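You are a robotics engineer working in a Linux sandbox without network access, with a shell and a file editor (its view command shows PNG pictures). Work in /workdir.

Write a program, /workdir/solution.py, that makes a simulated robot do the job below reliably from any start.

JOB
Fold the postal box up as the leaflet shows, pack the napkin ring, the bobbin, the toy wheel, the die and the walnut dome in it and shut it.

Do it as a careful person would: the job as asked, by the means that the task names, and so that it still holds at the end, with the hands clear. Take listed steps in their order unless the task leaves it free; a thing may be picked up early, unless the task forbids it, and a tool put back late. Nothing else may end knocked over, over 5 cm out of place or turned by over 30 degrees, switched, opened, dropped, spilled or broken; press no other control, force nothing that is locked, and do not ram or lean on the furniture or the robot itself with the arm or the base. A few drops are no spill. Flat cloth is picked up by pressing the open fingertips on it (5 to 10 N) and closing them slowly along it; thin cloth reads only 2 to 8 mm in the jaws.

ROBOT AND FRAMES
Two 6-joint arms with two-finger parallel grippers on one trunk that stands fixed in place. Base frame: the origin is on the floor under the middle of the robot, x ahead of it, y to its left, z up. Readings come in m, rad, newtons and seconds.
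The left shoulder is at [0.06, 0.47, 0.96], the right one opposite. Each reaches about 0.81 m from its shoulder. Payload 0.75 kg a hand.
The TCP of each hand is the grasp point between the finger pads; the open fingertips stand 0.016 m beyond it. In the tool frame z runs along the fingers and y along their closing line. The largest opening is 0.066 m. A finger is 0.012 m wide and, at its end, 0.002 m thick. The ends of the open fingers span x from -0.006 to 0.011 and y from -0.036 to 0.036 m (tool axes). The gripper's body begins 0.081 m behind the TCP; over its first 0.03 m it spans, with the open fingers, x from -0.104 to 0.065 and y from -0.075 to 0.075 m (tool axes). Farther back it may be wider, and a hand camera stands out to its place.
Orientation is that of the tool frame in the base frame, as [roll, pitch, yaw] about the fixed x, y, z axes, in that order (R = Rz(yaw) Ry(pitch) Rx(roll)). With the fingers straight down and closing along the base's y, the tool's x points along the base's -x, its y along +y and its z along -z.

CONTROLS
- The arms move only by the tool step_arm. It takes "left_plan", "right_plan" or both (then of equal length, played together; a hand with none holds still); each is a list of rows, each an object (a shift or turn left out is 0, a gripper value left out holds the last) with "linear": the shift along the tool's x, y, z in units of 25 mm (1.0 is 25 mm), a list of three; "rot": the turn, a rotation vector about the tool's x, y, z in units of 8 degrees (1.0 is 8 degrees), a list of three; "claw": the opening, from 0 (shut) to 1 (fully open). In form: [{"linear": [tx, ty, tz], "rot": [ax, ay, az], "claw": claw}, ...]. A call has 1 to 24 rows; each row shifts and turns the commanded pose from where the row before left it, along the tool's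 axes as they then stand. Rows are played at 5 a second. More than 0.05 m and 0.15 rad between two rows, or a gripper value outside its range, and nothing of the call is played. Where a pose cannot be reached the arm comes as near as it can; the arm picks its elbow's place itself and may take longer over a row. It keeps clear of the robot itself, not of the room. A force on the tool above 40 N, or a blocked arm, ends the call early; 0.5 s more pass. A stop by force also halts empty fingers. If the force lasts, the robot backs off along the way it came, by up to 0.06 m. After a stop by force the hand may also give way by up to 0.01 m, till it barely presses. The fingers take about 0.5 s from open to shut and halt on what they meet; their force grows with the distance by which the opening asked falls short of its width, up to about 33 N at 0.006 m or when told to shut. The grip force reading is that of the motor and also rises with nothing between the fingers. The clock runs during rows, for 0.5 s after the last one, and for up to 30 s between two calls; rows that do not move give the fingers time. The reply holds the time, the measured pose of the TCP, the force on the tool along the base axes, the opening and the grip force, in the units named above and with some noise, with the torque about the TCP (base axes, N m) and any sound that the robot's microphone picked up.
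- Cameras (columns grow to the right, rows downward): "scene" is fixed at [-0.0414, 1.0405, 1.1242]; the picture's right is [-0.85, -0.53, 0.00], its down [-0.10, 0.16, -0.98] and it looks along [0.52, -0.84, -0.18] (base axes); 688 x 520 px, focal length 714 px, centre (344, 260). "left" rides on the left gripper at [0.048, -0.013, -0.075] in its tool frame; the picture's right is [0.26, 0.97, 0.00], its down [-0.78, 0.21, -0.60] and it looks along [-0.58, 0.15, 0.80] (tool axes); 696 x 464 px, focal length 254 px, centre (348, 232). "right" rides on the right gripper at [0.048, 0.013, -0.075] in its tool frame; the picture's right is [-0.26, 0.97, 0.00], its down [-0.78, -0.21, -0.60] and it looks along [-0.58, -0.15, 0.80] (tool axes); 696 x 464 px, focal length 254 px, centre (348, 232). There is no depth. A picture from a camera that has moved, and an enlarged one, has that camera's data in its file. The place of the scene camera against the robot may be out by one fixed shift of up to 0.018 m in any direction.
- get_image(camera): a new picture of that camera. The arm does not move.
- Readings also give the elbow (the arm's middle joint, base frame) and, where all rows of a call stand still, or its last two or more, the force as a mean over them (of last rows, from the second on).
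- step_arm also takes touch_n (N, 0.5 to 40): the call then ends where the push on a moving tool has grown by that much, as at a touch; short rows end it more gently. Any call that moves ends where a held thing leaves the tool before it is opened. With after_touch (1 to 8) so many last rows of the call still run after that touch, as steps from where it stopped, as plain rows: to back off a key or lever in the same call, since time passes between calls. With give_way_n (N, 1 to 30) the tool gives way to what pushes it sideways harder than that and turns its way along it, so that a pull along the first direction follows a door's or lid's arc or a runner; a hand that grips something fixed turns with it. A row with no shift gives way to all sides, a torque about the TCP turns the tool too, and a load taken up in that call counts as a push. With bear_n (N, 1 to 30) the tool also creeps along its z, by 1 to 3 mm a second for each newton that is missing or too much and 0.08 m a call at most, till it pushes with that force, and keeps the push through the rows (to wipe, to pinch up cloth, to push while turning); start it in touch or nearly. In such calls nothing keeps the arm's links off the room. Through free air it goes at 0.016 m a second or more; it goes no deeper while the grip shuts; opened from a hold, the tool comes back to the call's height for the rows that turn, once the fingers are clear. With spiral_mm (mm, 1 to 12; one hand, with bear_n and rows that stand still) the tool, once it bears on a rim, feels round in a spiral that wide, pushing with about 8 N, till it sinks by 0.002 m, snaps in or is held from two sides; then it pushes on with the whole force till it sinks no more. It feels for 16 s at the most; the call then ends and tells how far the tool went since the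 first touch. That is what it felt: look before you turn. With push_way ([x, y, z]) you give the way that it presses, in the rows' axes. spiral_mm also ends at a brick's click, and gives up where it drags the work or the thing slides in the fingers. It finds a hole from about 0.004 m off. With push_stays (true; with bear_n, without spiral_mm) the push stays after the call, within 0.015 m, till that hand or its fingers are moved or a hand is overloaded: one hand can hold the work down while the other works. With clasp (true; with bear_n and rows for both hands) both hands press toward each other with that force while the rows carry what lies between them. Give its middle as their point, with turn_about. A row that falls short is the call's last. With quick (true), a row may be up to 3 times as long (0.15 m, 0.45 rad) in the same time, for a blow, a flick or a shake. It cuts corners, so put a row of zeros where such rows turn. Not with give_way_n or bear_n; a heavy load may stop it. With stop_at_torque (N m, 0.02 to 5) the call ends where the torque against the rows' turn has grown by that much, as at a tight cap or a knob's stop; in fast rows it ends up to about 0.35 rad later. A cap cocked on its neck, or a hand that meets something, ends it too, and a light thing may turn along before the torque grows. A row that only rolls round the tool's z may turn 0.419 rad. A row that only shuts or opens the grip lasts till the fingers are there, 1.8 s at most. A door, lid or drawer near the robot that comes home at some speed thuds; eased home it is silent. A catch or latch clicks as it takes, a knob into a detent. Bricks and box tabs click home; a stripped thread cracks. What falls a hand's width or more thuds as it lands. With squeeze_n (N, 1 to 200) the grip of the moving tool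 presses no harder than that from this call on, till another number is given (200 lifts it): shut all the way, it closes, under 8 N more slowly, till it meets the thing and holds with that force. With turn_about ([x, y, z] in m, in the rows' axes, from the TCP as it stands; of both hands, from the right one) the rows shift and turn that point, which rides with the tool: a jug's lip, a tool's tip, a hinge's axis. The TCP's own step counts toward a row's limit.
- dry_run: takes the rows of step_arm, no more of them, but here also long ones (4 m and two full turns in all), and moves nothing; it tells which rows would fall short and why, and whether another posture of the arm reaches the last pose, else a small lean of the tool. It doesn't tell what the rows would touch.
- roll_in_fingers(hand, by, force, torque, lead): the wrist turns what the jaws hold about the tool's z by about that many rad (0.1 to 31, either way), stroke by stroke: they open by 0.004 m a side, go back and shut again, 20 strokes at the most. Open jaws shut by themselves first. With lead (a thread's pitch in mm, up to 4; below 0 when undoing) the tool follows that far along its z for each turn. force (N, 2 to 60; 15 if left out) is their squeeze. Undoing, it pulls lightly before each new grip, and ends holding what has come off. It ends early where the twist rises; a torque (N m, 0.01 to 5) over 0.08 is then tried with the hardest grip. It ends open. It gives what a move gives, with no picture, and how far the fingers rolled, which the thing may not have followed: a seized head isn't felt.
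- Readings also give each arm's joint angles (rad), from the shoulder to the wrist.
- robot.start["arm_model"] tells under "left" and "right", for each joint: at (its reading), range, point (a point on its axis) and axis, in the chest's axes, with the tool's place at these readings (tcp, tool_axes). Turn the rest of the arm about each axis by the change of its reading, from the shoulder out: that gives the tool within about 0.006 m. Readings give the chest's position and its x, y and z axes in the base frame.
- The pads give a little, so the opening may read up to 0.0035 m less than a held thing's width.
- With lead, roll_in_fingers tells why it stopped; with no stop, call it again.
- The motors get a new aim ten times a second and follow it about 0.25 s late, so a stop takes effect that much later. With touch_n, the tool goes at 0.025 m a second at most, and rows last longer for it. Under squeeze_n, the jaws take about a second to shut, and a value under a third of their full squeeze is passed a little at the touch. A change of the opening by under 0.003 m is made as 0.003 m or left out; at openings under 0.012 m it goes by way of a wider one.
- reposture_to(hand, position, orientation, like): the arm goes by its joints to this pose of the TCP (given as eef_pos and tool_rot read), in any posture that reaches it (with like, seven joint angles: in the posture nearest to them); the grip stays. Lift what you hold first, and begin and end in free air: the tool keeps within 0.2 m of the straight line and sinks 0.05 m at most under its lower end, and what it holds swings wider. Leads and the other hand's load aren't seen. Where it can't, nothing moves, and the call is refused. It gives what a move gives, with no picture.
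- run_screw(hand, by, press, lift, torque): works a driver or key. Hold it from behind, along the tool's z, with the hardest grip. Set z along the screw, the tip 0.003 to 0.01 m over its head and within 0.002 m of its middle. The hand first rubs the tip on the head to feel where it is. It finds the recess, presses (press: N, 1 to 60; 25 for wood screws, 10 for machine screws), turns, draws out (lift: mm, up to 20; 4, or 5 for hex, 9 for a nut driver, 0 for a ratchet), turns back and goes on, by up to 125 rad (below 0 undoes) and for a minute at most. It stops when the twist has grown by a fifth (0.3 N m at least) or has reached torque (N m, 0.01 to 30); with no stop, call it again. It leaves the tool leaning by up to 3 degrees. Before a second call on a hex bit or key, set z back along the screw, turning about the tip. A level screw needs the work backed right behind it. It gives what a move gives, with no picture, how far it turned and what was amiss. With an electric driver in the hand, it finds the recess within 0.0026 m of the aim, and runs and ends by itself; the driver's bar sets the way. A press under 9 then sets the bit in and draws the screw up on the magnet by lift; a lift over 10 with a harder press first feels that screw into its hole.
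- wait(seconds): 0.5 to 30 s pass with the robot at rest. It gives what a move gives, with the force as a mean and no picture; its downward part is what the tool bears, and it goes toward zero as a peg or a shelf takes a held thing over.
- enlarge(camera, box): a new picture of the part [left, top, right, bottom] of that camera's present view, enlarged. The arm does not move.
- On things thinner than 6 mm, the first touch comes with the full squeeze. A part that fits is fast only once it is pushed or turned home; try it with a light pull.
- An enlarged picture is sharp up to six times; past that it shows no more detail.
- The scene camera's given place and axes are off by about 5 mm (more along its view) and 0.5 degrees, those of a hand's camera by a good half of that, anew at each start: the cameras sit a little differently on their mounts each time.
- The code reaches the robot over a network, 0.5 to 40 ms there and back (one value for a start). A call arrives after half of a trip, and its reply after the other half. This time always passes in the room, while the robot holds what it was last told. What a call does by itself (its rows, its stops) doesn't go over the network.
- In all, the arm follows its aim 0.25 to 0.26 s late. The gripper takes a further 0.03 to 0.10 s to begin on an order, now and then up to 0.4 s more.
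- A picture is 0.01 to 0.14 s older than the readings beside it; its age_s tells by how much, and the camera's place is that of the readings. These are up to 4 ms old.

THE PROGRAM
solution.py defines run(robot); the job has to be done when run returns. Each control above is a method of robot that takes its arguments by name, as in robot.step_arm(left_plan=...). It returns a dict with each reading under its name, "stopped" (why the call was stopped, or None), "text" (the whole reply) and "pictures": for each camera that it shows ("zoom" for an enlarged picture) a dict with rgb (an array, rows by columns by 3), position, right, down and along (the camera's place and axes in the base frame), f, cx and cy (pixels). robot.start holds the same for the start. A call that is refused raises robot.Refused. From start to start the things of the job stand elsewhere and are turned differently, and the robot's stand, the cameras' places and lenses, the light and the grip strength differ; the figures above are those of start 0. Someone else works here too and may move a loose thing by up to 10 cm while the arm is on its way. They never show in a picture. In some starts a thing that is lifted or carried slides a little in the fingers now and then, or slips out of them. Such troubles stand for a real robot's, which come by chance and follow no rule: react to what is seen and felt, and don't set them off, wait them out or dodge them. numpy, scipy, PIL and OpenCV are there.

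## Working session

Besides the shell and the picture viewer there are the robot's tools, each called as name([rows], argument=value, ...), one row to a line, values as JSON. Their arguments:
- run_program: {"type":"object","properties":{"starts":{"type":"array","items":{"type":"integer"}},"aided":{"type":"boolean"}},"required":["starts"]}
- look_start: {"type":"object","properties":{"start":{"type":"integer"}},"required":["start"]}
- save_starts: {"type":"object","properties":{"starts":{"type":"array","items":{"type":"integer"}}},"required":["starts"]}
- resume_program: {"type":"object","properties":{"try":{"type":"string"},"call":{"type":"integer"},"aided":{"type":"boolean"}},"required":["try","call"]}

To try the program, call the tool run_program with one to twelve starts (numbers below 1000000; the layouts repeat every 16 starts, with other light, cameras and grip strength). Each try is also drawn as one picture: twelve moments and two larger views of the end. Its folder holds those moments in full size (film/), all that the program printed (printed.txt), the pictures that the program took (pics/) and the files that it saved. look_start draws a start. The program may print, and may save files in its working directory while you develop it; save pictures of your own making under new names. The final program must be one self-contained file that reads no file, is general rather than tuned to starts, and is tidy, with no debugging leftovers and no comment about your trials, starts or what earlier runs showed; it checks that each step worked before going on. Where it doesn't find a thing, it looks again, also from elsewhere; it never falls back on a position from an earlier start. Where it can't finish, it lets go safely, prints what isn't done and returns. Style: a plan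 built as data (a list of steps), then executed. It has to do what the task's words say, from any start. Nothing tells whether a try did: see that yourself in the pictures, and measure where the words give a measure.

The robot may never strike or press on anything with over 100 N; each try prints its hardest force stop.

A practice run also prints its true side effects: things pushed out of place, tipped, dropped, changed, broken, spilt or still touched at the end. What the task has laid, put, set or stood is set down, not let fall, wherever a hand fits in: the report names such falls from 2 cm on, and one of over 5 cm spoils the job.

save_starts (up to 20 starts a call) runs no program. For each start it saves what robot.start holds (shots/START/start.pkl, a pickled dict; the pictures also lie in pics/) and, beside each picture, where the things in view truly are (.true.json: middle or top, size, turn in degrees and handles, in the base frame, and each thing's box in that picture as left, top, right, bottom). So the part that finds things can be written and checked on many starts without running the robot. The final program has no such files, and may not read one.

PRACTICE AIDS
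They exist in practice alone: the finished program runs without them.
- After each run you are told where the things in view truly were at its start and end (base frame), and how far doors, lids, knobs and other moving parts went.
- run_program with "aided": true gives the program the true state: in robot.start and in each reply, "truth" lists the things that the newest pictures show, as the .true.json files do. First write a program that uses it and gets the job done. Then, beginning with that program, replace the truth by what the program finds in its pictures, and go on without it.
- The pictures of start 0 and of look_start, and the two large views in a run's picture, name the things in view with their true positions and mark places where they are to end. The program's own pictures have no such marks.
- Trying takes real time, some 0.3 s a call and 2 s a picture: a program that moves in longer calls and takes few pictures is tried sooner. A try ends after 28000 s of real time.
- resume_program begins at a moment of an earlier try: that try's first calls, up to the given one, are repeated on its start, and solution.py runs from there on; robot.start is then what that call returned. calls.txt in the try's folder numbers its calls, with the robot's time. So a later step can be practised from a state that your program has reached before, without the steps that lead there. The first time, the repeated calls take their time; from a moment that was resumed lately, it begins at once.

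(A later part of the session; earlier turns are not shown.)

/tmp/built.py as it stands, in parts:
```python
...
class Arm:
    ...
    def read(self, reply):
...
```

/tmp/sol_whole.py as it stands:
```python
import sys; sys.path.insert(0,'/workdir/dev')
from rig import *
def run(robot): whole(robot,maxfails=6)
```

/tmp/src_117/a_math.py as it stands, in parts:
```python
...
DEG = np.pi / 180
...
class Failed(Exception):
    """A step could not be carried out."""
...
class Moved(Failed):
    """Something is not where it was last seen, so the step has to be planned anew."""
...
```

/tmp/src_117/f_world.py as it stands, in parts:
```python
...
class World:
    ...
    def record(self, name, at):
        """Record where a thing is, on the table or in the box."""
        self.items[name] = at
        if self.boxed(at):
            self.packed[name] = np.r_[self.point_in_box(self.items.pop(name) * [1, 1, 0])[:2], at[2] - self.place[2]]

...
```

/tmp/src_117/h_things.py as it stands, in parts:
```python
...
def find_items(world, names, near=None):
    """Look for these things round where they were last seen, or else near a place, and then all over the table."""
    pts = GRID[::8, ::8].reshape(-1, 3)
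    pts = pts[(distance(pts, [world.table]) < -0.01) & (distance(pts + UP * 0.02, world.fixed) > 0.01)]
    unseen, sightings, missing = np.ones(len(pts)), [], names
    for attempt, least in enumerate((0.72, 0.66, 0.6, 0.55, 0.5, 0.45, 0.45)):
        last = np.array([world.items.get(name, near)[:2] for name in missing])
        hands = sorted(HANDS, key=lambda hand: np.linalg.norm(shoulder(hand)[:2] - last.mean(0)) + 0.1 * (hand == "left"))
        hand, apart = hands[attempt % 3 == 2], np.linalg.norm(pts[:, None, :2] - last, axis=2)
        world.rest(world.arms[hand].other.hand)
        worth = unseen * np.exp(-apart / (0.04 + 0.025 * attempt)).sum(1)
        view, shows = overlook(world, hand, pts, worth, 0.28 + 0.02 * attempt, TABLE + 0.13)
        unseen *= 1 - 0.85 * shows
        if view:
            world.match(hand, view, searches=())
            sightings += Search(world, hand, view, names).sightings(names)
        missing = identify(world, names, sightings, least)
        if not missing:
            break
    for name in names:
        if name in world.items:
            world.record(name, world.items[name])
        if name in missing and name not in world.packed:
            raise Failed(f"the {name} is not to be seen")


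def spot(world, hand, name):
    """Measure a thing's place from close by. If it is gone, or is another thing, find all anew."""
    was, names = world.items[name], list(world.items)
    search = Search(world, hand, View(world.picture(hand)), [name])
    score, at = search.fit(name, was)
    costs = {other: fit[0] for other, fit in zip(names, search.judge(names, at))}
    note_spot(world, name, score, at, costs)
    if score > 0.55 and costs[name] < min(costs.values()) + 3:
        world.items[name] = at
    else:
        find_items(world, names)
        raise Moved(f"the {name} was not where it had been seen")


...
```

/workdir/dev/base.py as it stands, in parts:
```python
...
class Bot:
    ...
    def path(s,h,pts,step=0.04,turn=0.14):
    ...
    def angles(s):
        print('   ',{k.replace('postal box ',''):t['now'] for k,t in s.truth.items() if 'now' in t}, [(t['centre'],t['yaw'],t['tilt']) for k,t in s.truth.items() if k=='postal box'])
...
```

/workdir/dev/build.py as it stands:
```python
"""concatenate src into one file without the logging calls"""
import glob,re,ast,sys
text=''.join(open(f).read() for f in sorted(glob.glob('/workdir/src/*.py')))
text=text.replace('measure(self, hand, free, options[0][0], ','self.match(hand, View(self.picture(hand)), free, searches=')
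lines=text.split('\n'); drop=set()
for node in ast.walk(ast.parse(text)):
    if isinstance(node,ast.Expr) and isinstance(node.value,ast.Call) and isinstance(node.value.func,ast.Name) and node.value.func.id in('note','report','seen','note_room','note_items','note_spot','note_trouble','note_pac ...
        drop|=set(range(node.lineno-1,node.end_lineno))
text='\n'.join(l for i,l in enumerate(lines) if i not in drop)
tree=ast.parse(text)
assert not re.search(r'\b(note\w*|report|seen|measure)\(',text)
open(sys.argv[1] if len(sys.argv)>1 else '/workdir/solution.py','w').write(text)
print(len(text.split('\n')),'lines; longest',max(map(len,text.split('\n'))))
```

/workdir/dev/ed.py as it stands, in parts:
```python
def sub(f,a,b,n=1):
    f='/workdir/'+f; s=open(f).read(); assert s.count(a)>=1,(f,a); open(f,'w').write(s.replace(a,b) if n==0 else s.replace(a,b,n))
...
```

```bash
cd /workdir; cat src/k_items.py; sed -n 250,355p src/l_plan.py
```

```text
# ---------------------------------------------------------------- carrying the things

GRIPS = {"napkin ring": (15, 7), "bobbin": (28, 10), "toy wheel": (12, 5), "die": (17, 7),
         "walnut dome": (10, 3)}                                # height of the hold and the tips' way past it, mm
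LEANS = (0, 12, -12, 24, -24, 34, -34, 42, -42, 49, -49, 56, -56)
YAWS = np.arange(0, 360, 15) * DEG


def holding(name, at, lean, yaws, floor=TABLE):
    """Tool poses that hold a thing standing at a place, closing along each of the yaws."""
    R = box_frame(np.outer(yaws, UP))[1] @ axes(-UP, X_) @ turn(Y_ * lean * DEG)
    height, past = np.array(GRIPS[name]) * MM
    return np.asarray(at)[..., None, :2] @ np.eye(2, 3) + UP * (floor + height) + R @ (UP * past - TIP), R


def hovering(p, R):
    """Where the tool waits over a hold, with the thing in its camera's sight."""
    return p + UP * 0.04 - R[..., 2] * 0.025


def hold_scores(world, hand, name, at, lean, yaws, opening, floor=TABLE, card=True):
    """How well a hand can hold a thing at a place, at each yaw; 1 is ample."""
    p, R = holding(name, at, lean, yaws, floor)
    p, R = np.stack([p, hovering(p, R)], 1), np.stack([R, R], 1)
    q = world.arms[hand].joints_for(p, R)
    score = np.minimum(joint_margin(q) / 0.12, 1.3)
    i = np.flatnonzero(score > 0)
    if len(i):
        solids = world.obstacles(hand, but=name, arms=False, thick=HALF * card)
        gaps = [distance(placed(BODY, p[i], R[i]), solids) / 0.02, distance(fingers_at(p[i], R[i], opening), solids) / 0.006,
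                (distance(link_points(hand, q[i], p[i], R[i]), solids) - 0.035) / 0.02,
                (placed(CORNERS, p[i], R[i])[..., 2] - TABLE) / 0.02]
        score[i] = np.min([score[i], *(gap.min((1, 2)) for gap in gaps)], 0)
    return score * (1 - (lean / 72) ** 2)


def pick_yaws(world, name):
    """The ways in which the fingers may close on a thing, and how good each is. They set a die square by themselves."""
    if name != "die":
        return YAWS, 1
    askew = np.tile([0, 8, -8, 16, -16, 24, -24], 4)
    return world.items[name][2] + (np.repeat(range(0, 360, 90), 7) + askew) * DEG, 1 - (askew / 29) ** 2


def picks(world, name, card=True):
    """The scores and yaws of each hand and lean that can pick a thing up."""
    found, (yaws, merit) = {}, pick_yaws(world, name)
    for hand, lean in product(HANDS, LEANS):
        opening = min(OPEN, ITEMS[name][0] * MM + 0.022)
        score = hold_scores(world, hand, name, world.items[name], lean, yaws, opening, card=card) * merit
        if score.max() > 0:
            found[hand, lean] = score, yaws
    return found


def transport(world, name, options, to, floor=TABLE):
    """The best (score, hand, lean, yaw at the thing, yaw at the place) to bring a thing to a place."""
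    best = (0, None)
    for (hand, lean), (first, yaws) in options.items():
        if first.max() > best[0]:
            second = hold_scores(world, hand, name, to, lean, YAWS, ITEMS[name][0] * MM + 0.008, floor)
            arm = world.arms[hand]
            (pa, Ra), (pb, Rb) = holding(name, world.items[name], lean, yaws), holding(name, to, lean, YAWS)
            qa, qb = np.nan_to_num(arm.joints_for(pa, Ra)), np.nan_to_num(arm.joints_for(pb, Rb))
            far = 0.1 * np.abs(qa[:, None] - qb).max(2) + 0.02 * np.abs(qa - arm.goal).max(1)[:, None]
            score = np.minimum(first[:, None], second) / (1 + far)
            for i, j in zip(*np.unravel_index(np.argsort(-score, None)[:4], score.shape)):
                if score[i, j] > best[0] and world.passage(hand, name, (pa[i], Ra[i]), (pb[j], Rb[j]), 0.05 * (floor > TABLE)):
                    best = score[i, j], hand, lean, yaws[i], YAWS[j]
    return best if best[1] else None


def set_down(world, arm, hold, sure=False):
    """Lower what a hand carries, open the fingers as far as there is room, and go up. Unless sure, feel for things under it."""
    name, (p, R) = arm.load[0], hold
    arm.move([raised(hold, 12 * MM)], free=True)
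    arm.move([raised(hold, -MM)], step=3 * MM)
    arm.insist((*raised(hold, -MM), arm.opening), 0, np.zeros(3), within=4 * MM)
    if arm.pose()[0][2] > p[2] + 10 * MM and not sure:
        raise Failed(f"something is under the {name}")
    arm.load, solids = None, world.obstacles(arm.hand, name, arms=False, thick=HALF)
    roomy = [by for by in (0.02, 0.014) if distance(fingers_at(*arm.pose(), arm.width + by), solids).min() > 3 * MM]
    world.record(name, np.r_[(arm.tip() - R[:, 2] * GRIPS[name][1] * MM)[:2], np.arctan2(R[1, 1], R[0, 1])])
    arm.grip(min(OPEN, arm.width + max(roomy, default=0.009)), squeeze_n=200)
    arm.move([raised(hold, 0.035), (hovering(p, R), R)], step=10 * MM)
    note(world, arm, "left " + name, 2)


def put_back(world, arm):
    """Take what a hand carries back the way it came, or failing that, set it down where it is."""
    (hold, *way), (p, R) = arm.load[2], arm.pose()
    k = np.argmin([np.linalg.norm((at - p)[:2]) + 0.03 * np.linalg.norm(turn_of(axes_at.T @ R)) for at, axes_at in way])
    try:
        arm.move([(np.r_[p[:2], way[k][0][2]], R)], step=8 * MM, rest=0)
        arm.move(way[k::-2] + way[:1], step=25 * MM, spin=8 * DEG, free=True)
    except Failed:
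        hold = np.r_[arm.pose()[0][:2], hold[0][2]], arm.pose()[1]
    if arm.load:
        set_down(world, arm, hold, sure=True)


def carry(world, name, to, slot=None):
    """Bring a thing to a place on the table, or to a slot in the box. Gives the hand that did it."""
    width, floor = ITEMS[name][0] * MM, TABLE + 2 * HALF * (slot is not None)
    choice = transport(world, name, picks(world, name), to, floor)
    if choice is None:
        raise Failed(f"no hand can bring the {name} there")
    _, hand, lean, yaw, last_yaw = choice
    arm, was = world.arms[hand], world.items[name].copy()

    def hold_at(at, yaw, level_of=TABLE):
        return tuple(part[0] for part in holding(name, at, lean, [yaw], level_of))

    world.rest(arm.other.hand)
    p, R = hold_at(was, yaw)
    world.travel(hand, (hovering(p, R), R, OPEN))
    spot(world, hand, name)
    at = world.items[name]
    if name == "die":
        askew, most = wrap(4 * (at[2] - yaw)) / 4, max(abs(wrap(4 * (was[2] - yaw))) / 4, 16 * DEG)
        yaw += askew - np.clip(askew, -most, most)
    hold = hold_at(at, yaw)
    way = world.passage(hand, name, hold, hold_at(to, last_yaw), 0.05 * (slot is not None), 6 * MM)
    if np.linalg.norm((at - was)[:2]) > 15 * MM or not way:
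        raise Moved(f"the {name} has moved")
    arm.move([(*raised(hold, 0.03), min(OPEN, width + 0.022))], free=True)
    arm.move([hold], free=True)
    arm.grip(0, squeeze_n=18)
    note(world, arm, "took " + name, 2)
    if not width - 14 * MM < arm.width < width + 10 * MM:
        raise Failed(f"the {name} is not in the fingers")
    high = arm.pose()[0][2] - hold[0][2]
    way = [raised(pose, high) for pose in (hold, *way)]
    arm.load = name, arm.width, way
    try:
        arm.move(way[1:2], step=8 * MM, rest=0)
        arm.move(way[3::2], step=25 * MM, spin=8 * DEG, free=True)
        if slot is not None:
            heading, up = world.place[2], arm.tip()[2] - TABLE - GRIPS[name][0] * MM
            world.look(hand, held=[body + UP * up for body in item_bodies(name, arm.tip())])
            to, last_yaw = world.to_base((np.r_[slot, 0], np.eye(3)))[0], last_yaw + world.place[2] - heading
        set_down(world, arm, hold_at(to, last_yaw, floor + high))
    except Failed:
        if name in world.items and not arm.load:                # it has slipped out here
            world.items[name] = np.r_[arm.tip()[:2], 0]
        raise
    return hand


class Pack:
    """Set a thing down in the box. The things stand like the five on a die, so the fingers fit between them."""

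    tries = 8
    panels = ["back wall", "lid"]
    SLOTS = {"napkin ring": (-38, -34), "bobbin": (-3, 0), "toy wheel": (-38, 34), "die": (32, -34), "walnut dome": (32, 34)}

    def __init__(self, name):
        self.name, self.what, self.slot = name, f"pack the {name}", np.array(self.SLOTS[name]) * MM
        self.known, self.relays = {}, list(product(HANDS, HANDS))   # which hand may leave the thing for which

    def done(self, world):
        return self.name in world.packed

    def result(self, angles):
        return angles

    def ways(self, angles):
        before = list(self.SLOTS.items())[:list(ITEMS).index(self.name)]
        walls, ways = panel_solids(angles, 2.5 * MM), []
        others = walls + [item_solid(name, np.array(slot) * MM, HALF) for name, slot in before]
        for lean in LEANS:
            for pose in zip(*holding(self.name, self.slot, lean, YAWS[::2], HALF), [(ITEMS[self.name][0] + 8) * MM] * 12):
                ways.append(Way([raised(pose, 0.06), pose], (lean / 70) ** 2, [(*self.slot, 0)], lean=lean))
        return [way for way in ways if way.room(walls) > 6 * MM and way.room((), others) > MM]

    def fetching(self, world, angles, places):
        """For each hand and lean, how well the thing can be picked up with the box at each place."""
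        (t, B), walls, scores = box_frame(places), panel_solids(angles, HALF), {}
        near = np.flatnonzero(np.linalg.norm(places[:, :2] - world.items[self.name][:2], axis=1) < 0.34)
        for key, (score, yaws) in picks(world, self.name, card=False).items():
            best = np.argsort(-score)[:8]
            p, R = holding(self.name, world.items[self.name], key[1], yaws[best])
            pts = np.concatenate([placed(CORNERS, p, R), fingers_at(p, R, OPEN)[:, FINGER_CORNERS]], 1)
            gaps = distance((pts[:, None] - t[near, None]) @ B[near], walls).min(2)
            scores[key] = np.full(len(places), score.max())
            scores[key][near] = np.minimum(score[best, None], gaps / 0.02 - 0.3).max(0)
        return scores

    def scores(self, world, ways, angles, places):
        """How well the thing can be packed with the box at each place: in one go, or by taking it anew on the way."""
        def put():
            return {(hand, lean): np.max([fitness(way, hand, places, world, world.fixed) for way in ways if way.lean == lean], 0)
                    for hand in HANDS for lean in {way.lean for way in ways}}

        puts = remembered(self.known, (places,), put)
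        takes = remembered(self.known, (places, *world.items.values()), lambda: self.fetching(world, angles, places))
        none = [np.full(len(places), -1.0)]
        anew = [0.6 * np.minimum(np.max([takes[key] for key in takes if key[0] == first] + none, 0),
                                 np.max([puts[key] for key in puts if key[0] == second and abs(key[1]) < 30] + none, 0))
                for first, second in self.relays]
        return np.max([np.minimum(takes[key], puts[key]) for key in takes if key in puts] + anew + none, 0)

    def do(self, world, way, planner):
        others = [at[:2] for at in world.packed.values()] + [(1, 1)]
        slots = np.array([self.SLOTS[self.name], *self.SLOTS.values(), *product(range(-50, 41, 5), range(-45, 46, 5))]) * MM
        slot = slots[np.minimum(cKDTree(others).query(slots)[0], 0.044).argmax()]
        to = world.to_base((np.r_[slot, 0], np.eye(3)))[0]
        least = 0.5 if any(step is self for step, _ in planner.failed) else ENOUGH / 2
        if (transport(world, self.name, picks(world, self.name), to, TABLE + 2 * HALF) or [0])[0] < least:
            if not (planner.bring_nearer(self.name, to) or world.closely(planner.bring_nearer, self.name, to)):
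                self.relays = [(hand, hand) for hand in HANDS] * (len(self.relays) > 2)
        check_contents(world, carry(world, self.name, to, slot))
            self.park(other, route, packing[other]) for apart, other in near if apart < 0.11)

    def bring_nearer(self, name, to):
        """Stand a thing where a hand can take it on to a place in the box."""
        def onward():
            return (transport(world, name, picks(world, name), to, floor) or [0])[0]

        world, floor = self.world, TABLE + 2 * HALF
        merit = np.max([np.minimum(self.reach(hand, lean), hold_scores(
            world, hand, name, to, lean, YAWS, ITEMS[name][0] * MM + 0.008, floor).max()) for hand, lean in product(HANDS, LEANS)], 0)
        return self.stand(name, merit * self.free_spots(name), onward)

    def drag(self, to):
        """Press both fingertips on the card and slide it to a place, or as far that way as a hand can, if any can."""
        world, ways = self.world, []
        start, walls = world.place.copy(), panel_solids(world.angles, 5 * MM)
        held = [item_solid(name, at, HALF) for name, at in world.packed.items()]
        spots = list(product((0, 35), (0, 35, -35)))
        if bend(world.angles, "back wall") < 6:                 # fingertips that slip would push a raised one down
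            spots += [(-35, 0), (-35, 35), (-35, -35), (-180, 0), (-240, 0)]
        for (u, v), yaw, lean, opening in product(spots, range(0, 360, 45), (0, 15, -15, 30, -30, 42, -42), (56, 8)):
            if opening > 8 or held:
                R = axes(-UP, level(yaw * DEG)) @ turn(Y_ * lean * DEG)
                at = np.array([u, v, 1.5 + 4.8 * abs(sin(lean))]) * MM
                pose = at - R @ TIP, R, opening * MM
                tips = [at * [1, 1, 0] + s * R[:, 1] * opening * MM / 2 for s in (1, -1)]
                way = Way([raised(pose, 0.06), pose], (lean / 60) ** 2 + np.hypot(u + 40, v) / 900 + (opening < 56) / 4, tips)
                if way.room(walls, walls + held) > 0:
                    ways.append(way)
        across = world.table[1][:2, 1]
        sideways = np.r_[across * ((to - start)[:2] @ across), 0]
        for corner in (to, start + sideways, to - sideways):
            path = np.linspace(start, corner, 7)
            lies = lying([world.angles], path, world)
            if lies.min() > min(lies[0], lies[-1], 0.6) - 0.2 and np.linalg.norm((corner - start)[:2]) > 0.01:
                break
        else:
            path = np.linspace(start, to, 7)
        solids = world.fixed + [item_solid(*item) for item in world.items.items()]
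        scores = np.array([[np.minimum.accumulate(fitness(way, hand, path, world, solids)) for hand in HANDS] for way in ways])
        if not ways or scores[..., 1].max() <= ENOUGH:
            return False
        merit = np.where(scores > ENOUGH, scores + np.arange(7), -1)[..., 1:]
        k, h, far = np.unravel_index(merit.argmax(), merit.shape)
        self.slide(ways[k], world.arms[HANDS[h]], path[far + 1])
        return True

    def slide(self, way, arm, end):
        world, start = self.world, self.world.place.copy()
        world.rest(HANDS[arm.hand == "left"])
        world.travel(arm.hand, world.to_base(way.pose(0)))
        world.look(arm.hand)
        if np.linalg.norm((world.place - start)[:2]) > 0.025:
            return
        start = world.place.copy()
        pose = world.to_base(way.pose(1))
        arm.move([raised(pose, 10 * MM)], step=12 * MM, free=True)
        arm.move([pose], step=4 * MM, rest=0)
        arm.bear(pose, 12)
        first, length = arm.tip(), np.linalg.norm((end - start)[:2])
        pull = np.r_[unit((end - start)[:2]), 0] * 4
        for part in np.array_split(np.linspace(start, end, int(length / 0.01) + 5)[1:], int(length / 0.06) + 1):
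            arm.press([(t + B @ way.p[1], B @ way.R[1]) for t, B in zip(*box_frame(part))], 12, step=14 * MM, shove=pull)
            note(world, arm, "drag")
        share = (arm.tip() - first)[:2] @ (end - start)[:2] / length ** 2
        p, R = arm.pose()
        arm.move([(p + UP * 0.015, R), (p + UP * 0.08, R, OPEN)], step=15 * MM)
        world.place[:] = start + (end - start) * np.clip(share, 0, 1.1)
        world.disturbed(4 * MM + 0.05 * length, 3 * DEG)
        world.inspect(arm.hand, Raise.panels * int(bend(world.angles, "back wall") > 6))

    def prepare(self, steps):
        """Make the first of these steps possible, and give the way to do it."""
        world, stuck, drags, freed = self.world, set(), 0, False
        for _ in range(16):
            route = self.route(steps, stuck, drags)
            if not drags and (route[0][0] != world.place).any():            # go by the card's angles as they have turned out
                self.tables = {key: table for key, table in self.tables.items()
                               if key[0] is not steps[0] or table[1] is self.ways(steps[0], world.angles)}
                route = self.route(steps, stuck)
            place, ways, choice, _, cost = route[0]
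            report(world, route)
            packing = {step.name: (step, stage) for step, stage in zip(steps, route) if isinstance(step, Pack)}
            if cost > 10 and isinstance(steps[0], Pack) and not freed and self.free(steps[0].name, route, packing):
                freed, steps[0].relays = True, list(product(HANDS, HANDS))
                continue
            if cost > 10:
                raise Failed("there is no place for the box where the hands can do this")
            now, moving = self.taken(route[:1]), (place != world.place).any()
            in_way = [name for name, at in world.items.items() if now.query(at[:2])[0] < 0.03 + 0.008 * moving
                      and name not in stuck and (moving or not isinstance(steps[0], Pack))]
            if in_way:
                in_way.sort(key=lambda name: -max((score.max() for score, _ in picks(world, name).values()), default=0))
                stuck = set() if any(self.park(name, route, packing[name]) for name in in_way) else stuck | set(in_way)
            elif not moving:
                return chosen(world, ways, choice)
            elif self.drag(place):
                drags += 1
                if stuck:                                       # the card may have pushed these along
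                    find_items(world, list(world.items))
            else:
                ways, score, choice = self.scores(steps[0], world.angles, world.place[None], 0.5)
                if score[0] <= 0:
                    raise Failed("no hand can slide the box")
                return chosen(world, ways, choice[0])
        raise Failed("the box could not be brought into place")
```

```bash
cd /workdir; grep -n "class Raise" -A75 src/j_two.py; cat dev/s.sh; cat dev/tr.sh
```

```text
436:class Raise:
437-    """Push the lid from behind with shut fingertips till the back wall stands."""
438-
439-    tries = 5
440-    what = "raise the back wall"
441-    panels = ["back wall", "lid"]
442-
443-    def done(self, world):
444-        return lid_height(world.angles) > 75 and bend(world.angles, "back wall") > 22
445-
446-    def result(self, angles):
447-        return {**angles, "back wall": 34 * DEG, "lid": 0.0}
448-
449-    @staticmethod
450-    def pose(back, lid, flip, side, lean, off=0.0):
451-        """The pose that holds the lid at these angles, or stays so many mm behind it."""
452-        E, t = panel_frames({"back wall": back * DEG, "lid": lid * DEG})["lid"]
453-        slope, inset = min(lean - (11.5 if flip < 0 else 20), 90 - back - lid), np.interp(back + lid, (100, 140), (28, 95))
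454-        at = E @ (-292.4, 0, -1.5) * MM + t + (inset * np.array([sin(slope), 0, -cos(slope)]) - off * X_) * MM
455-        R = turn(X_ * side * DEG) @ axes(leaning(lean * DEG, -X_), flip * Y_)
456-        return at - R @ (TIP - X_ * flip * 4.8 * MM), R, 6 * MM
457-
458-    @staticmethod
459-    def course(angles):
460-        """The back wall's and the lid's angles along the way."""
461-        back, lid = bend(angles, "back wall"), bend(angles, "lid")
462-        return np.linspace((back, lid), (88, max(lid, 11) + 10 * (lid > 20)), int((88 - back) / 5) + 2)
463-
464-    def swings(self, angles, course, leans):
465-        """The hand's figures, poses and cost for each way to push the lid along a course."""
466-        for hand in product((1, -1), (0, 15, -15, 28, -28), leans):
467-            first = self.pose(*course[0], *hand, 32)
468-            poses = [raised(first, 0.05), first, *(self.pose(*step, *hand) for step in course[::-4][::-1])]
469-            yield hand, poses, (hand[1] / 55) ** 2 + (hand[2] < leans[0]) * 0.15 + (hand[0] > 0) * 0.1
470-
471-    @staticmethod
472-    def passed(angles, course):
473-        return [solid for back, lid in course[::-4]
474-                for solid in panel_solids({**angles, "back wall": back * DEG, "lid": lid * DEG}, 10 * MM)]
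475-
476-    def ways(self, angles):
477-        course, solids = self.course(angles), panel_solids(angles, 6 * MM)
478-        holders = pins([(0, 0, 1.5), (25, 0, 1.5)], self.passed(angles, course), panel_solids(angles, 4 * MM))
479-        ways = [Way(poses, cost, [(-0.08, 0, 0), (0.08, 0, 0)], figures=hand)
480-                for hand, poses, cost in self.swings(angles, course, (34, 24))]
481-        return [way.held_by("back", holders) for way in ways if way.room(solids) > 0]
482-
483-    def push(self, world, way):
484-        """Pin the box and push the lid along its course. Gives the hand's poses as a function, and the last angles."""
485-        arm = world.arms[way.hand]
486-
487-        def at(step, off=0.0):
488-            return world.to_base(self.pose(*step, *way.figures, off))
489-
490-        course = self.course(world.angles)
491-        take_places(world, way, raised(at(course[0], 32), 0.05), 22)
492-        arm.move([at(course[0], 32)], step=10 * MM, free=True)
493-        for part in np.array_split(course, 2):
494-            arm.move([at(step) for step in part], step=16 * MM, rest=0)
495-            note(world, arm, f"swing {part[-1].round()}", 2)
496-        return at, course[-1]
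497-
498-    def do(self, world, way):
499-        arm, (at, last) = world.arms[way.hand], self.push(world, way)
500-        back = np.linspace(last, (42, 0), 9)[1:]
501-        arm.move([at(step) for step in back] + [at(back[-1], 15), raised(at(back[-1], 15), 0.05)], step=20 * MM)
502-        unpin(world, way.holders[0])
503-        world.angles = self.result(world.angles)
504-        world.disturbed()
505-        world.inspect(arm.hand, self.panels)
506-
507-
508-class Shut(Raise):
509-    """Lay the lid over, brace the box from behind, and tuck the flap in. Its spring is what holds the lid."""
510-
511-    what = "shut the lid"
#!/bin/bash
# s.sh run call k1 [levels] [opts]
cat > /workdir/solution.py <<F
import sys; sys.path.insert(0,'/workdir/dev')
from rig import *
def run(robot):
    w,k=begin(robot,'$1',$2,${5:-maxfails=1}); go(w,k,$3,levels={$4})
F
#!/bin/bash
for r in /workdir/runs/$1_*; do echo "== $(basename $r) $(grep -E '^MARK' $r/out.txt | tail -1 | cut -c1-60)"; grep -E "^MARK|Trying|tucking it|BUG|GONE|CLIP|Failed" $r/out.txt | awk '/^MARK/{m=$0; next} {if(m){sub(/^MARK [0-9]+ [0-9]+s [0-9]+s +/,"",m); printf "  %s\n", m; m=""} sub(/^Trying to [^:]*: /,""); print "     " substr($0,1,110)}'; done
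```

```bash
cd /workdir; grep -n "sound" -B22 -A6 src/c_vision.py | sed -n 1,90p; grep -n "def scan" -A28 src/c_vision.py; grep -n "class Failed" -A14 src/*.py; grep -n "def bend" -A6 src/*.py
```

```text
221-
222-    def fit(self, c, R, angles, prior):
223-        """Refine the camera's pose and all angles; prior is their covariance."""
224-        angles, x, info = dict(angles), np.zeros(len(prior)), np.linalg.inv(prior)
225-        for reach in (40, 24, 14, 8, 5, 3, 3):
226-            i, side, n = self.outline(c, R, angles, reach / 3)
227-            if len(i) < 8:
228-                return None
229-            px = self.slopes(c, R, angles, (), i, side, n)[1]
230-            offsets, trust = self.steps(px, n, reach)
231-            edge = px + n * offsets[:, None]
232-            for k in range(4):
233-                pts, px, J = self.slopes(c, R, angles, NAMES[1:], i, side, n)
234-                miss, blur = ((edge - px) * n).sum(1), 0.7 + 0.6 * MM * self.pic["f"] / ((pts - c) @ R[:, 2])
235-                weight = trust / (1 + (miss / np.maximum(reach / (1 + k), blur)) ** 2) ** 2 / (blur + reach / 4) ** 2
236-                normal = J.T @ (J * weight[:, None]) + info
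237-                d = np.linalg.solve(normal, J.T @ (weight * miss) - info @ x)
238-                x, c, R = x + d, c + d[:3], turn(d[3:6]) @ R
239-                angles = {name: angles[name] + change for name, change in zip(NAMES[1:], d[6:])}
240-        good = (np.abs(miss) < 1.3 * blur) & (trust > 0.3)
241-        card, ground = self.cover(c, R, angles)
242-        return dict(c=c, R=R, angles=angles, x=x, cov=np.linalg.inv(normal), good=good.mean(), count=len(good),
243:                    cover=card - ground, sound=good.mean() > 0.8 and ground < 0.06 * card + 200)
190:    def scan(self, c, R, angles, names):
191-        """The angles of these panels at which the card covers most of what looks like card."""
192-        moving = sorted({k for name in names for k in CARRIED[name]})
193-        still = self.mask(c, R, angles, 0.5, [k for k in range(len(NAMES)) if k not in moving])
194-        gain, believed = self.small * (1 - still), np.array([angles[name] for name in names])
195-
196-        def score(values):
197-            mask = self.mask(c, R, {**angles, **dict(zip(names, values))}, 0.5, moving)
198-            return cv2.mean(gain, mask)[0] * cv2.countNonZero(mask) - 0.8 * np.abs(values - believed).sum() / DEG
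199-
200-        def span(name, step):
201-            return np.arange(-28 if "ear" in name else 0, 99 if name.endswith(("t wall", "k wall", "lid")) else 127, step) * DEG
202-
203-        best = max([believed, *np.array(list(product(*(span(name, 5 * len(names) - 1) for name in names))))], key=score)
204-        for k, name in enumerate(names * (len(names) > 1)):
205-            best = max([best, *(np.r_[best[:k], a, best[k + 1:]] for a in span(name, 4))], key=score)
206-        return {**angles, **dict(zip(names, best))}
207-
208-    def steps(self, px, n, reach):
209-        """Where, along each normal, the card ends, and how clearly."""
210-        offsets = np.arange(-reach - 2, reach + 2.1, 0.5)
211-        values = profiles(self.warmth, px, n, offsets)
212-        offsets, row = offsets[3:-3], np.arange(len(px))
213-        drop = (values[:, :-6] - values[:, 6:]) * (values[:, :-6] > 0.1) * (profiles(self.hidden, px, n, offsets) < 0.5)
214-        j = (np.minimum(drop, 0.3) * np.exp(-0.5 * (offsets / reach) ** 2)).argmax(1)
215-        for _ in range(8):
216-            on, back = (drop[row, np.clip(j + d, 0, len(offsets) - 1)] > drop[row, j] for d in (1, -1))
217-            j = j + on - (back & ~on)
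218-        near = np.clip(j[:, None] + np.arange(-3, 4), 0, len(offsets) - 1)
src/a_math.py:21:class Failed(Exception):
src/a_math.py-22-    """A step could not be carried out."""
src/a_math.py-23-
src/a_math.py-24-    weight = 1.0                # how much of a try it uses up
src/a_math.py-25-
src/a_math.py-26-
src/a_math.py-27-class Stopped(Failed):
src/a_math.py-28-    """A move was stopped by a force on the tool."""
src/a_math.py-29-
src/a_math.py-30-    weight = 0.5
src/a_math.py-31-
src/a_math.py-32-
src/a_math.py-33-class Moved(Failed):
src/a_math.py-34-    """Something is not where it was last seen, so the step has to be planned anew."""
src/a_math.py-35-
src/i_fold.py:18:def bend(angles, name):
src/i_fold.py-19-    """How far a panel is folded. The inner wall's two creases count as one."""
src/i_fold.py-20-    return (angles[name] + (name == "inner wall") * angles["wall top"]) / DEG
src/i_fold.py-21-
src/i_fold.py-22-
src/i_fold.py-23-def bent(angles, name, degrees):
src/i_fold.py-24-    if name == "inner wall":
```

```bash
cd /workdir; sed -n 508,662p src/j_two.py
```

```text
class Shut(Raise):
    """Lay the lid over, brace the box from behind, and tuck the flap in. Its spring is what holds the lid."""

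    what = "shut the lid"
    LEVEL = np.linspace((88, 48), (88, 70), 6)[1:]              # the lid's way on once the box is no longer pinned
    ENTERED = 7                                                 # the lid's slope with the flap well behind the front wall

    def done(self, world):
        return lid_height(world.angles) < 76 and bend(world.angles, "back wall") > 70

    def result(self, angles):
        return {**angles, **dict.fromkeys(["back wall", "lid", "lid flap"], 90 * DEG)}

    def course(self, angles):
        rising = Raise.course(angles)
        return np.vstack([rising, np.linspace(rising[-1], (88, 48), 8)[1:]])

    @staticmethod
    def bracing(flip, side, behind=0.0, up=0.0):
        """One fingertip on the table and the other at the back wall."""
        R = turn(X_ * side * DEG) @ axes(leaning(32 * DEG, -X_), flip * np.array([cos(32), 0, sin(32)]))
        at = np.array([-138.5 - behind, 0, up - 1.5 + 4.8 * abs(sin(side))]) * MM
        at[1] -= 0.056 * flip * R[1, 1]
        return at - R @ (TIP - Y_ * flip * 0.028), R, 0.056

    @staticmethod
    def tucking(flip, lean, slope, beyond, off=0.0, dip=22.6, opening=52):
        """One fingertip on the lid, which has this slope, and the other before the flap, so far beyond its crease."""
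        E, t = panel_frames({"back wall": 88 * DEG, "lid": (92 - slope) * DEG})["lid"]
        R = axes(E @ (sin(dip), 0, cos(dip)), flip * E @ (-cos(dip), 0, sin(dip))) @ turn(Y_ * lean * DEG)
        at = E @ (-244.4 - beyond, 0, -1.5 - off - 4.8 * abs(sin(lean))) * MM + t
        return at - R @ (TIP - Y_ * flip * opening * MM / 2), R, opening * MM

    def ways(self, angles):
        course, solids, ways = self.course(angles), panel_solids(self.result(angles), 6 * MM), []
        holders = pins([(83.2, v, 44.5) for v in (0, 35, -35)], self.passed(angles, course),
                       panel_solids(angles, 4 * MM, FRONT + NAMES[1:7]))
        tuckers = [Way([raised(self.tucking(*hand, 22, 30, 4), 0.04),
                        *(self.tucking(*hand, *at) for at in ((17, -5), (7, -5), (0, -5, 0, -6, 66), (17, 29)))],
                       (hand[1] / 55) ** 2, [(0.08, 0, 0)], figures=hand)
                   for hand in product((1, -1), range(-30, 31, 10))]
        for (hand, poses, cost), flip in product(self.swings(angles, course, (32,)), (1, -1)):
            n, brace = len(poses), (flip, hand[1] * 0.7)
            poses = [*poses, self.pose(*self.LEVEL[-1], *hand), self.bracing(*brace, 15, 50), self.bracing(*brace)]
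            way = Way(poses, cost, [(-0.14, 0, 0), (0.08, 0, 0)], figures=hand, brace=brace)
            if way.room(solids) > 0:
                ways.append(way.held_by("back", holders, slice(n)).held_by("back", tuckers, slice(n, None)))
        return ways

    def do(self, world, way):
        arm, (holder, tucker) = world.arms[way.hand], way.holders

        def tucking(*figures):
            return world.to_base(self.tucking(*tucker.figures, *figures))

        if bend(world.angles, "lid") > 27:
            raise Failed("the lid hangs so far forward that its wings would come down behind the ears")
        at, _ = self.push(world, way)
        unpin(world, holder)
        arm.move([at(step) for step in self.LEVEL], step=6 * MM)
        note(world, arm, "level", 2)
        world.angles = {**world.angles, "back wall": 88 * DEG, "lid": 70 * DEG}
        world.disturbed(3 * MM, DEG)
        world.travel(tucker.hand, raised(tucking(22, 30, 4), 0.04))
        world.look(tucker.hand, ["lid", "lid flap"])
        arm.other.move([raised(tucking(22, 30, 4), 0.01)], step=10 * MM, free=True)
        arm.other.move([tucking(22, 30)] * 5 + [tucking(17, 29)], step=6 * MM)
        note(world, arm.other, "on lid", 2)
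        world.angles["lid"] = 75 * DEG
        self.brace(world, arm, way)
        for _ in range(4):
            if self.tuck(world, arm.other, tucking, tucker.figures[0]):
                break
            print("The flap has come down on the front wall: tucking it again.")
            arm.other.move([tucking(22, -5, 0, 10, 66), tucking(22, 30, 0, 10, 66), tucking(22, 30), tucking(17, 29)])
            note(world, arm.other, "on lid", 2)
        p, R = arm.pose()
        arm.move([(p + UP * 0.006, R), (p + UP * 0.07 - level(world.place[2]) * 0.03, R)], step=12 * MM)
        world.rest(arm.hand)
        p, R = arm.other.pose()
        arm.other.move([(p + UP * 0.02, R)], step=3 * MM)
        note(world, arm.other, "off", 2)
        arm.other.move([(p + UP * 0.05 + level(world.place[2]) * 0.02, R)], step=8 * MM)
        world.angles = self.result(world.angles)
        world.disturbed()
        world.inspect(tucker.hand, self.panels)

    def brace(self, world, arm, way):
        def at(*figures):
            return world.to_base(self.bracing(*way.brace, *figures))

        (p, R), forwards = arm.pose(arm.goal), level(world.place[2])
        arm.move([(p + UP * 0.015 - forwards * 0.008, R), (p + UP * 0.03 - forwards * 0.07, R)], step=12 * MM)
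        arm.swing(arm.joints_for(*at(15, 50)[:2]), 0.056)
        arm.move([at(12, 7)], step=10 * MM, free=True)
        arm.settle(*at(2, 6)[:2], tries=1)
        arm.move([at(2, 6), at()], step=3 * MM, rest=0)
        arm.bear(at(), 24, -way.brace[0])
        note(world, arm, "braced", 2)
        world.place[:] += level(world.place[2]) * (world.point_in_box(arm.tip(way.brace[0]))[0] + 0.0895)

    def tuck(self, world, arm, at, finger):
        """Push the flap back, lower it into the box, draw the finger out and press. Tells whether the lid went down."""
        back, low = -level(world.place[2]), self.ENTERED
        for beyond, force in (((24, 18, 13), 1), ((9, 5), 4), ((1, -2), 6), ((-5,), 7)):
            arm.trace([at(17, b) for b in beyond], finger, back * force - UP * 1.5, most=9)
            note(world, arm, f"tuck {beyond[-1]}")
        arm.insist(at(17, -5), finger, back * 7 - UP * 1.5)
        note(world, arm, "tucked", 2)
        for slopes in ((15, 13, 11), (low + 2, low)):
            arm.trace([at(slope, -5, 0, min(slope + 14, 22.6)) for slope in slopes], finger, back * 7 - UP * 1.5, most=9)
        arm.insist(at(low, -5, 0, 21), finger, back * 7 - UP * 1.5)
        note(world, arm, "entered", 2)
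        arm.trim = np.zeros(6)
        arm.trace([at(low, -5, 0, *jaws) for jaws in ((17.5, 55), (13, 60), (9, 66), (5, 66), (2, 66))], -finger, -UP * 2, most=4)
        note(world, arm, "clear", 2)
        for slopes in ((5, 3), (2, 1)):
            arm.trace([at(slope, -5, 0, slope - 6, 66) for slope in slopes], -finger, -UP * 5, most=6)
            note(world, arm, "lower")
            if arm.pose()[0][2] - arm.pose(arm.goal)[0][2] > 8 * MM:
                return False
        arm.insist(at(1, -5, 0, -5, 66), -finger, -UP * 5)
        note(world, arm, "home", 2)
        return True


class Home:
    """Press the lid down till it is flush with the walls."""

    tries = 5
    what = "press the lid home"
    panels = ["back wall", "lid"]

    def done(self, world):
        return lid_height(world.angles) < 49 and bend(world.angles, "back wall") > 70

    def result(self, angles):
        return {**angles, "back wall": 90 * DEG, "lid": 90 * DEG}

    def ways(self, angles):
        return pins([(40, v, 42.5) for v in (0, 25, -25)], panel_solids(angles, 8 * MM), ())

    def do(self, world, way):
        arm = world.arms[way.hand]
        world.travel(arm.hand, world.to_base(way.pose(0)))
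        pose = world.to_base(way.pose(1))
        arm.settle(*raised(pose, 38 * MM)[:2], tries=1)
        for heights in (range(32, 7, -4), (6, 3, 0)):
            arm.trace([raised(pose, up * MM) for up in heights], 0, -UP * 4, most=6)
        arm.insist(pose, 0, -UP * 4)
        note(world, arm, "home", 2)
        arm.move([raised(pose, 0.02), raised(pose, 0.06)])
        world.angles = self.result(world.angles)
        world.disturbed(2 * MM, DEG)
        world.inspect(arm.hand, self.panels)
```

```bash
cd /workdir; cp -r src /tmp/src_119; cat > /tmp/e1.py <<'E'
import sys; sys.path.insert(0,'/workdir/dev')
from ed import *
sub('src/c_vision.py','''        return dict(c=c, R=R, angles=angles, x=x, cov=np.linalg.inv(normal), good=good.mean(), count=len(good),
                    cover=card - ground, sound=good.mean() > 0.8 and ground < 0.06 * card + 200)''','''        sound = good.mean() > 0.8 and ground < 0.06 * card + 200 and angles["back wall"] < 102 * DEG
        return dict(c=c, R=R, angles=angles, x=x, cov=np.linalg.inv(normal), good=good.mean(), count=len(good),
                    cover=card - ground, sound=sound)''')
sub('src/h_things.py','''    """Look for these things round where they were last seen, or else near a place, and then all over the table."""''',
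'''    """Look for these things round where they were last seen, or else near a place, and then all over the table.

    Gives the names of those that stay hidden. The hands keep clear of where these were, and look again before taking one.
    """''')
sub('src/h_things.py','''            world.record(name, world.items[name])
        if name in missing and name not in world.packed:
            raise Failed(f"the {name} is not to be seen")
''','''            world.record(name, world.items[name])
        elif name not in world.packed:
            raise Failed(f"the {name} is not to be seen")
    return missing
''')
sub('src/h_things.py','''    else:
        find_items(world, names)
        raise Moved(f"the {name} was not where it had been seen")''','''    elif name in find_items(world, names):
        raise Failed(f"the {name} is not to be seen")
    else:
        raise Moved(f"the {name} was not where it had been seen")''')
sub('src/j_two.py','int((88 - back) / 5) + 2)','int(abs(88 - back) / 5) + 2)')
E
python /tmp/e1.py; sed -n 30,40p src/a_math.py; grep -E "^MARK" runs/119_start65/out.txt | tail -4; bash dev/s.sh 119_start65 727 30 '' 'maxfails=14'; cat solution.py
```

```text
    weight = 0.5


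class Moved(Failed):
    """Something is not where it was last seen, so the step has to be planned anew."""

    weight = 0.25


def cross(a, b):
    return np.array([a[1] * b[2] - a[2] * b[1], a[2] * b[0] - a[0] * b[2], a[0] * b[1] - a[1] * b[0]])
MARK 668 1238s 1031s  [20] fold the lid flap to 50 degrees
MARK 687 1270s 1048s  [21] lift the lid
MARK 711 1317s 1074s  [22] raise the back wall
MARK 727 1350s 1098s  [23] pack the napkin ring
import sys; sys.path.insert(0,'/workdir/dev')
from rig import *
def run(robot):
    w,k=begin(robot,'119_start65',727,maxfails=14); go(w,k,30,levels={})
```

```bash
cd /workdir; cp dev/sol_whole.py solution.py; cat solution.py; python dev/build.py /tmp/built.py; python -c "import ast;ast.parse(open('/tmp/built.py').read())"; wc -l /tmp/built.py
```

```text
import sys; sys.path.insert(0,'/workdir/dev')
from rig import *
def run(robot): whole(robot,maxfails=14)
3109 lines; longest 135
3108 /tmp/built.py
```

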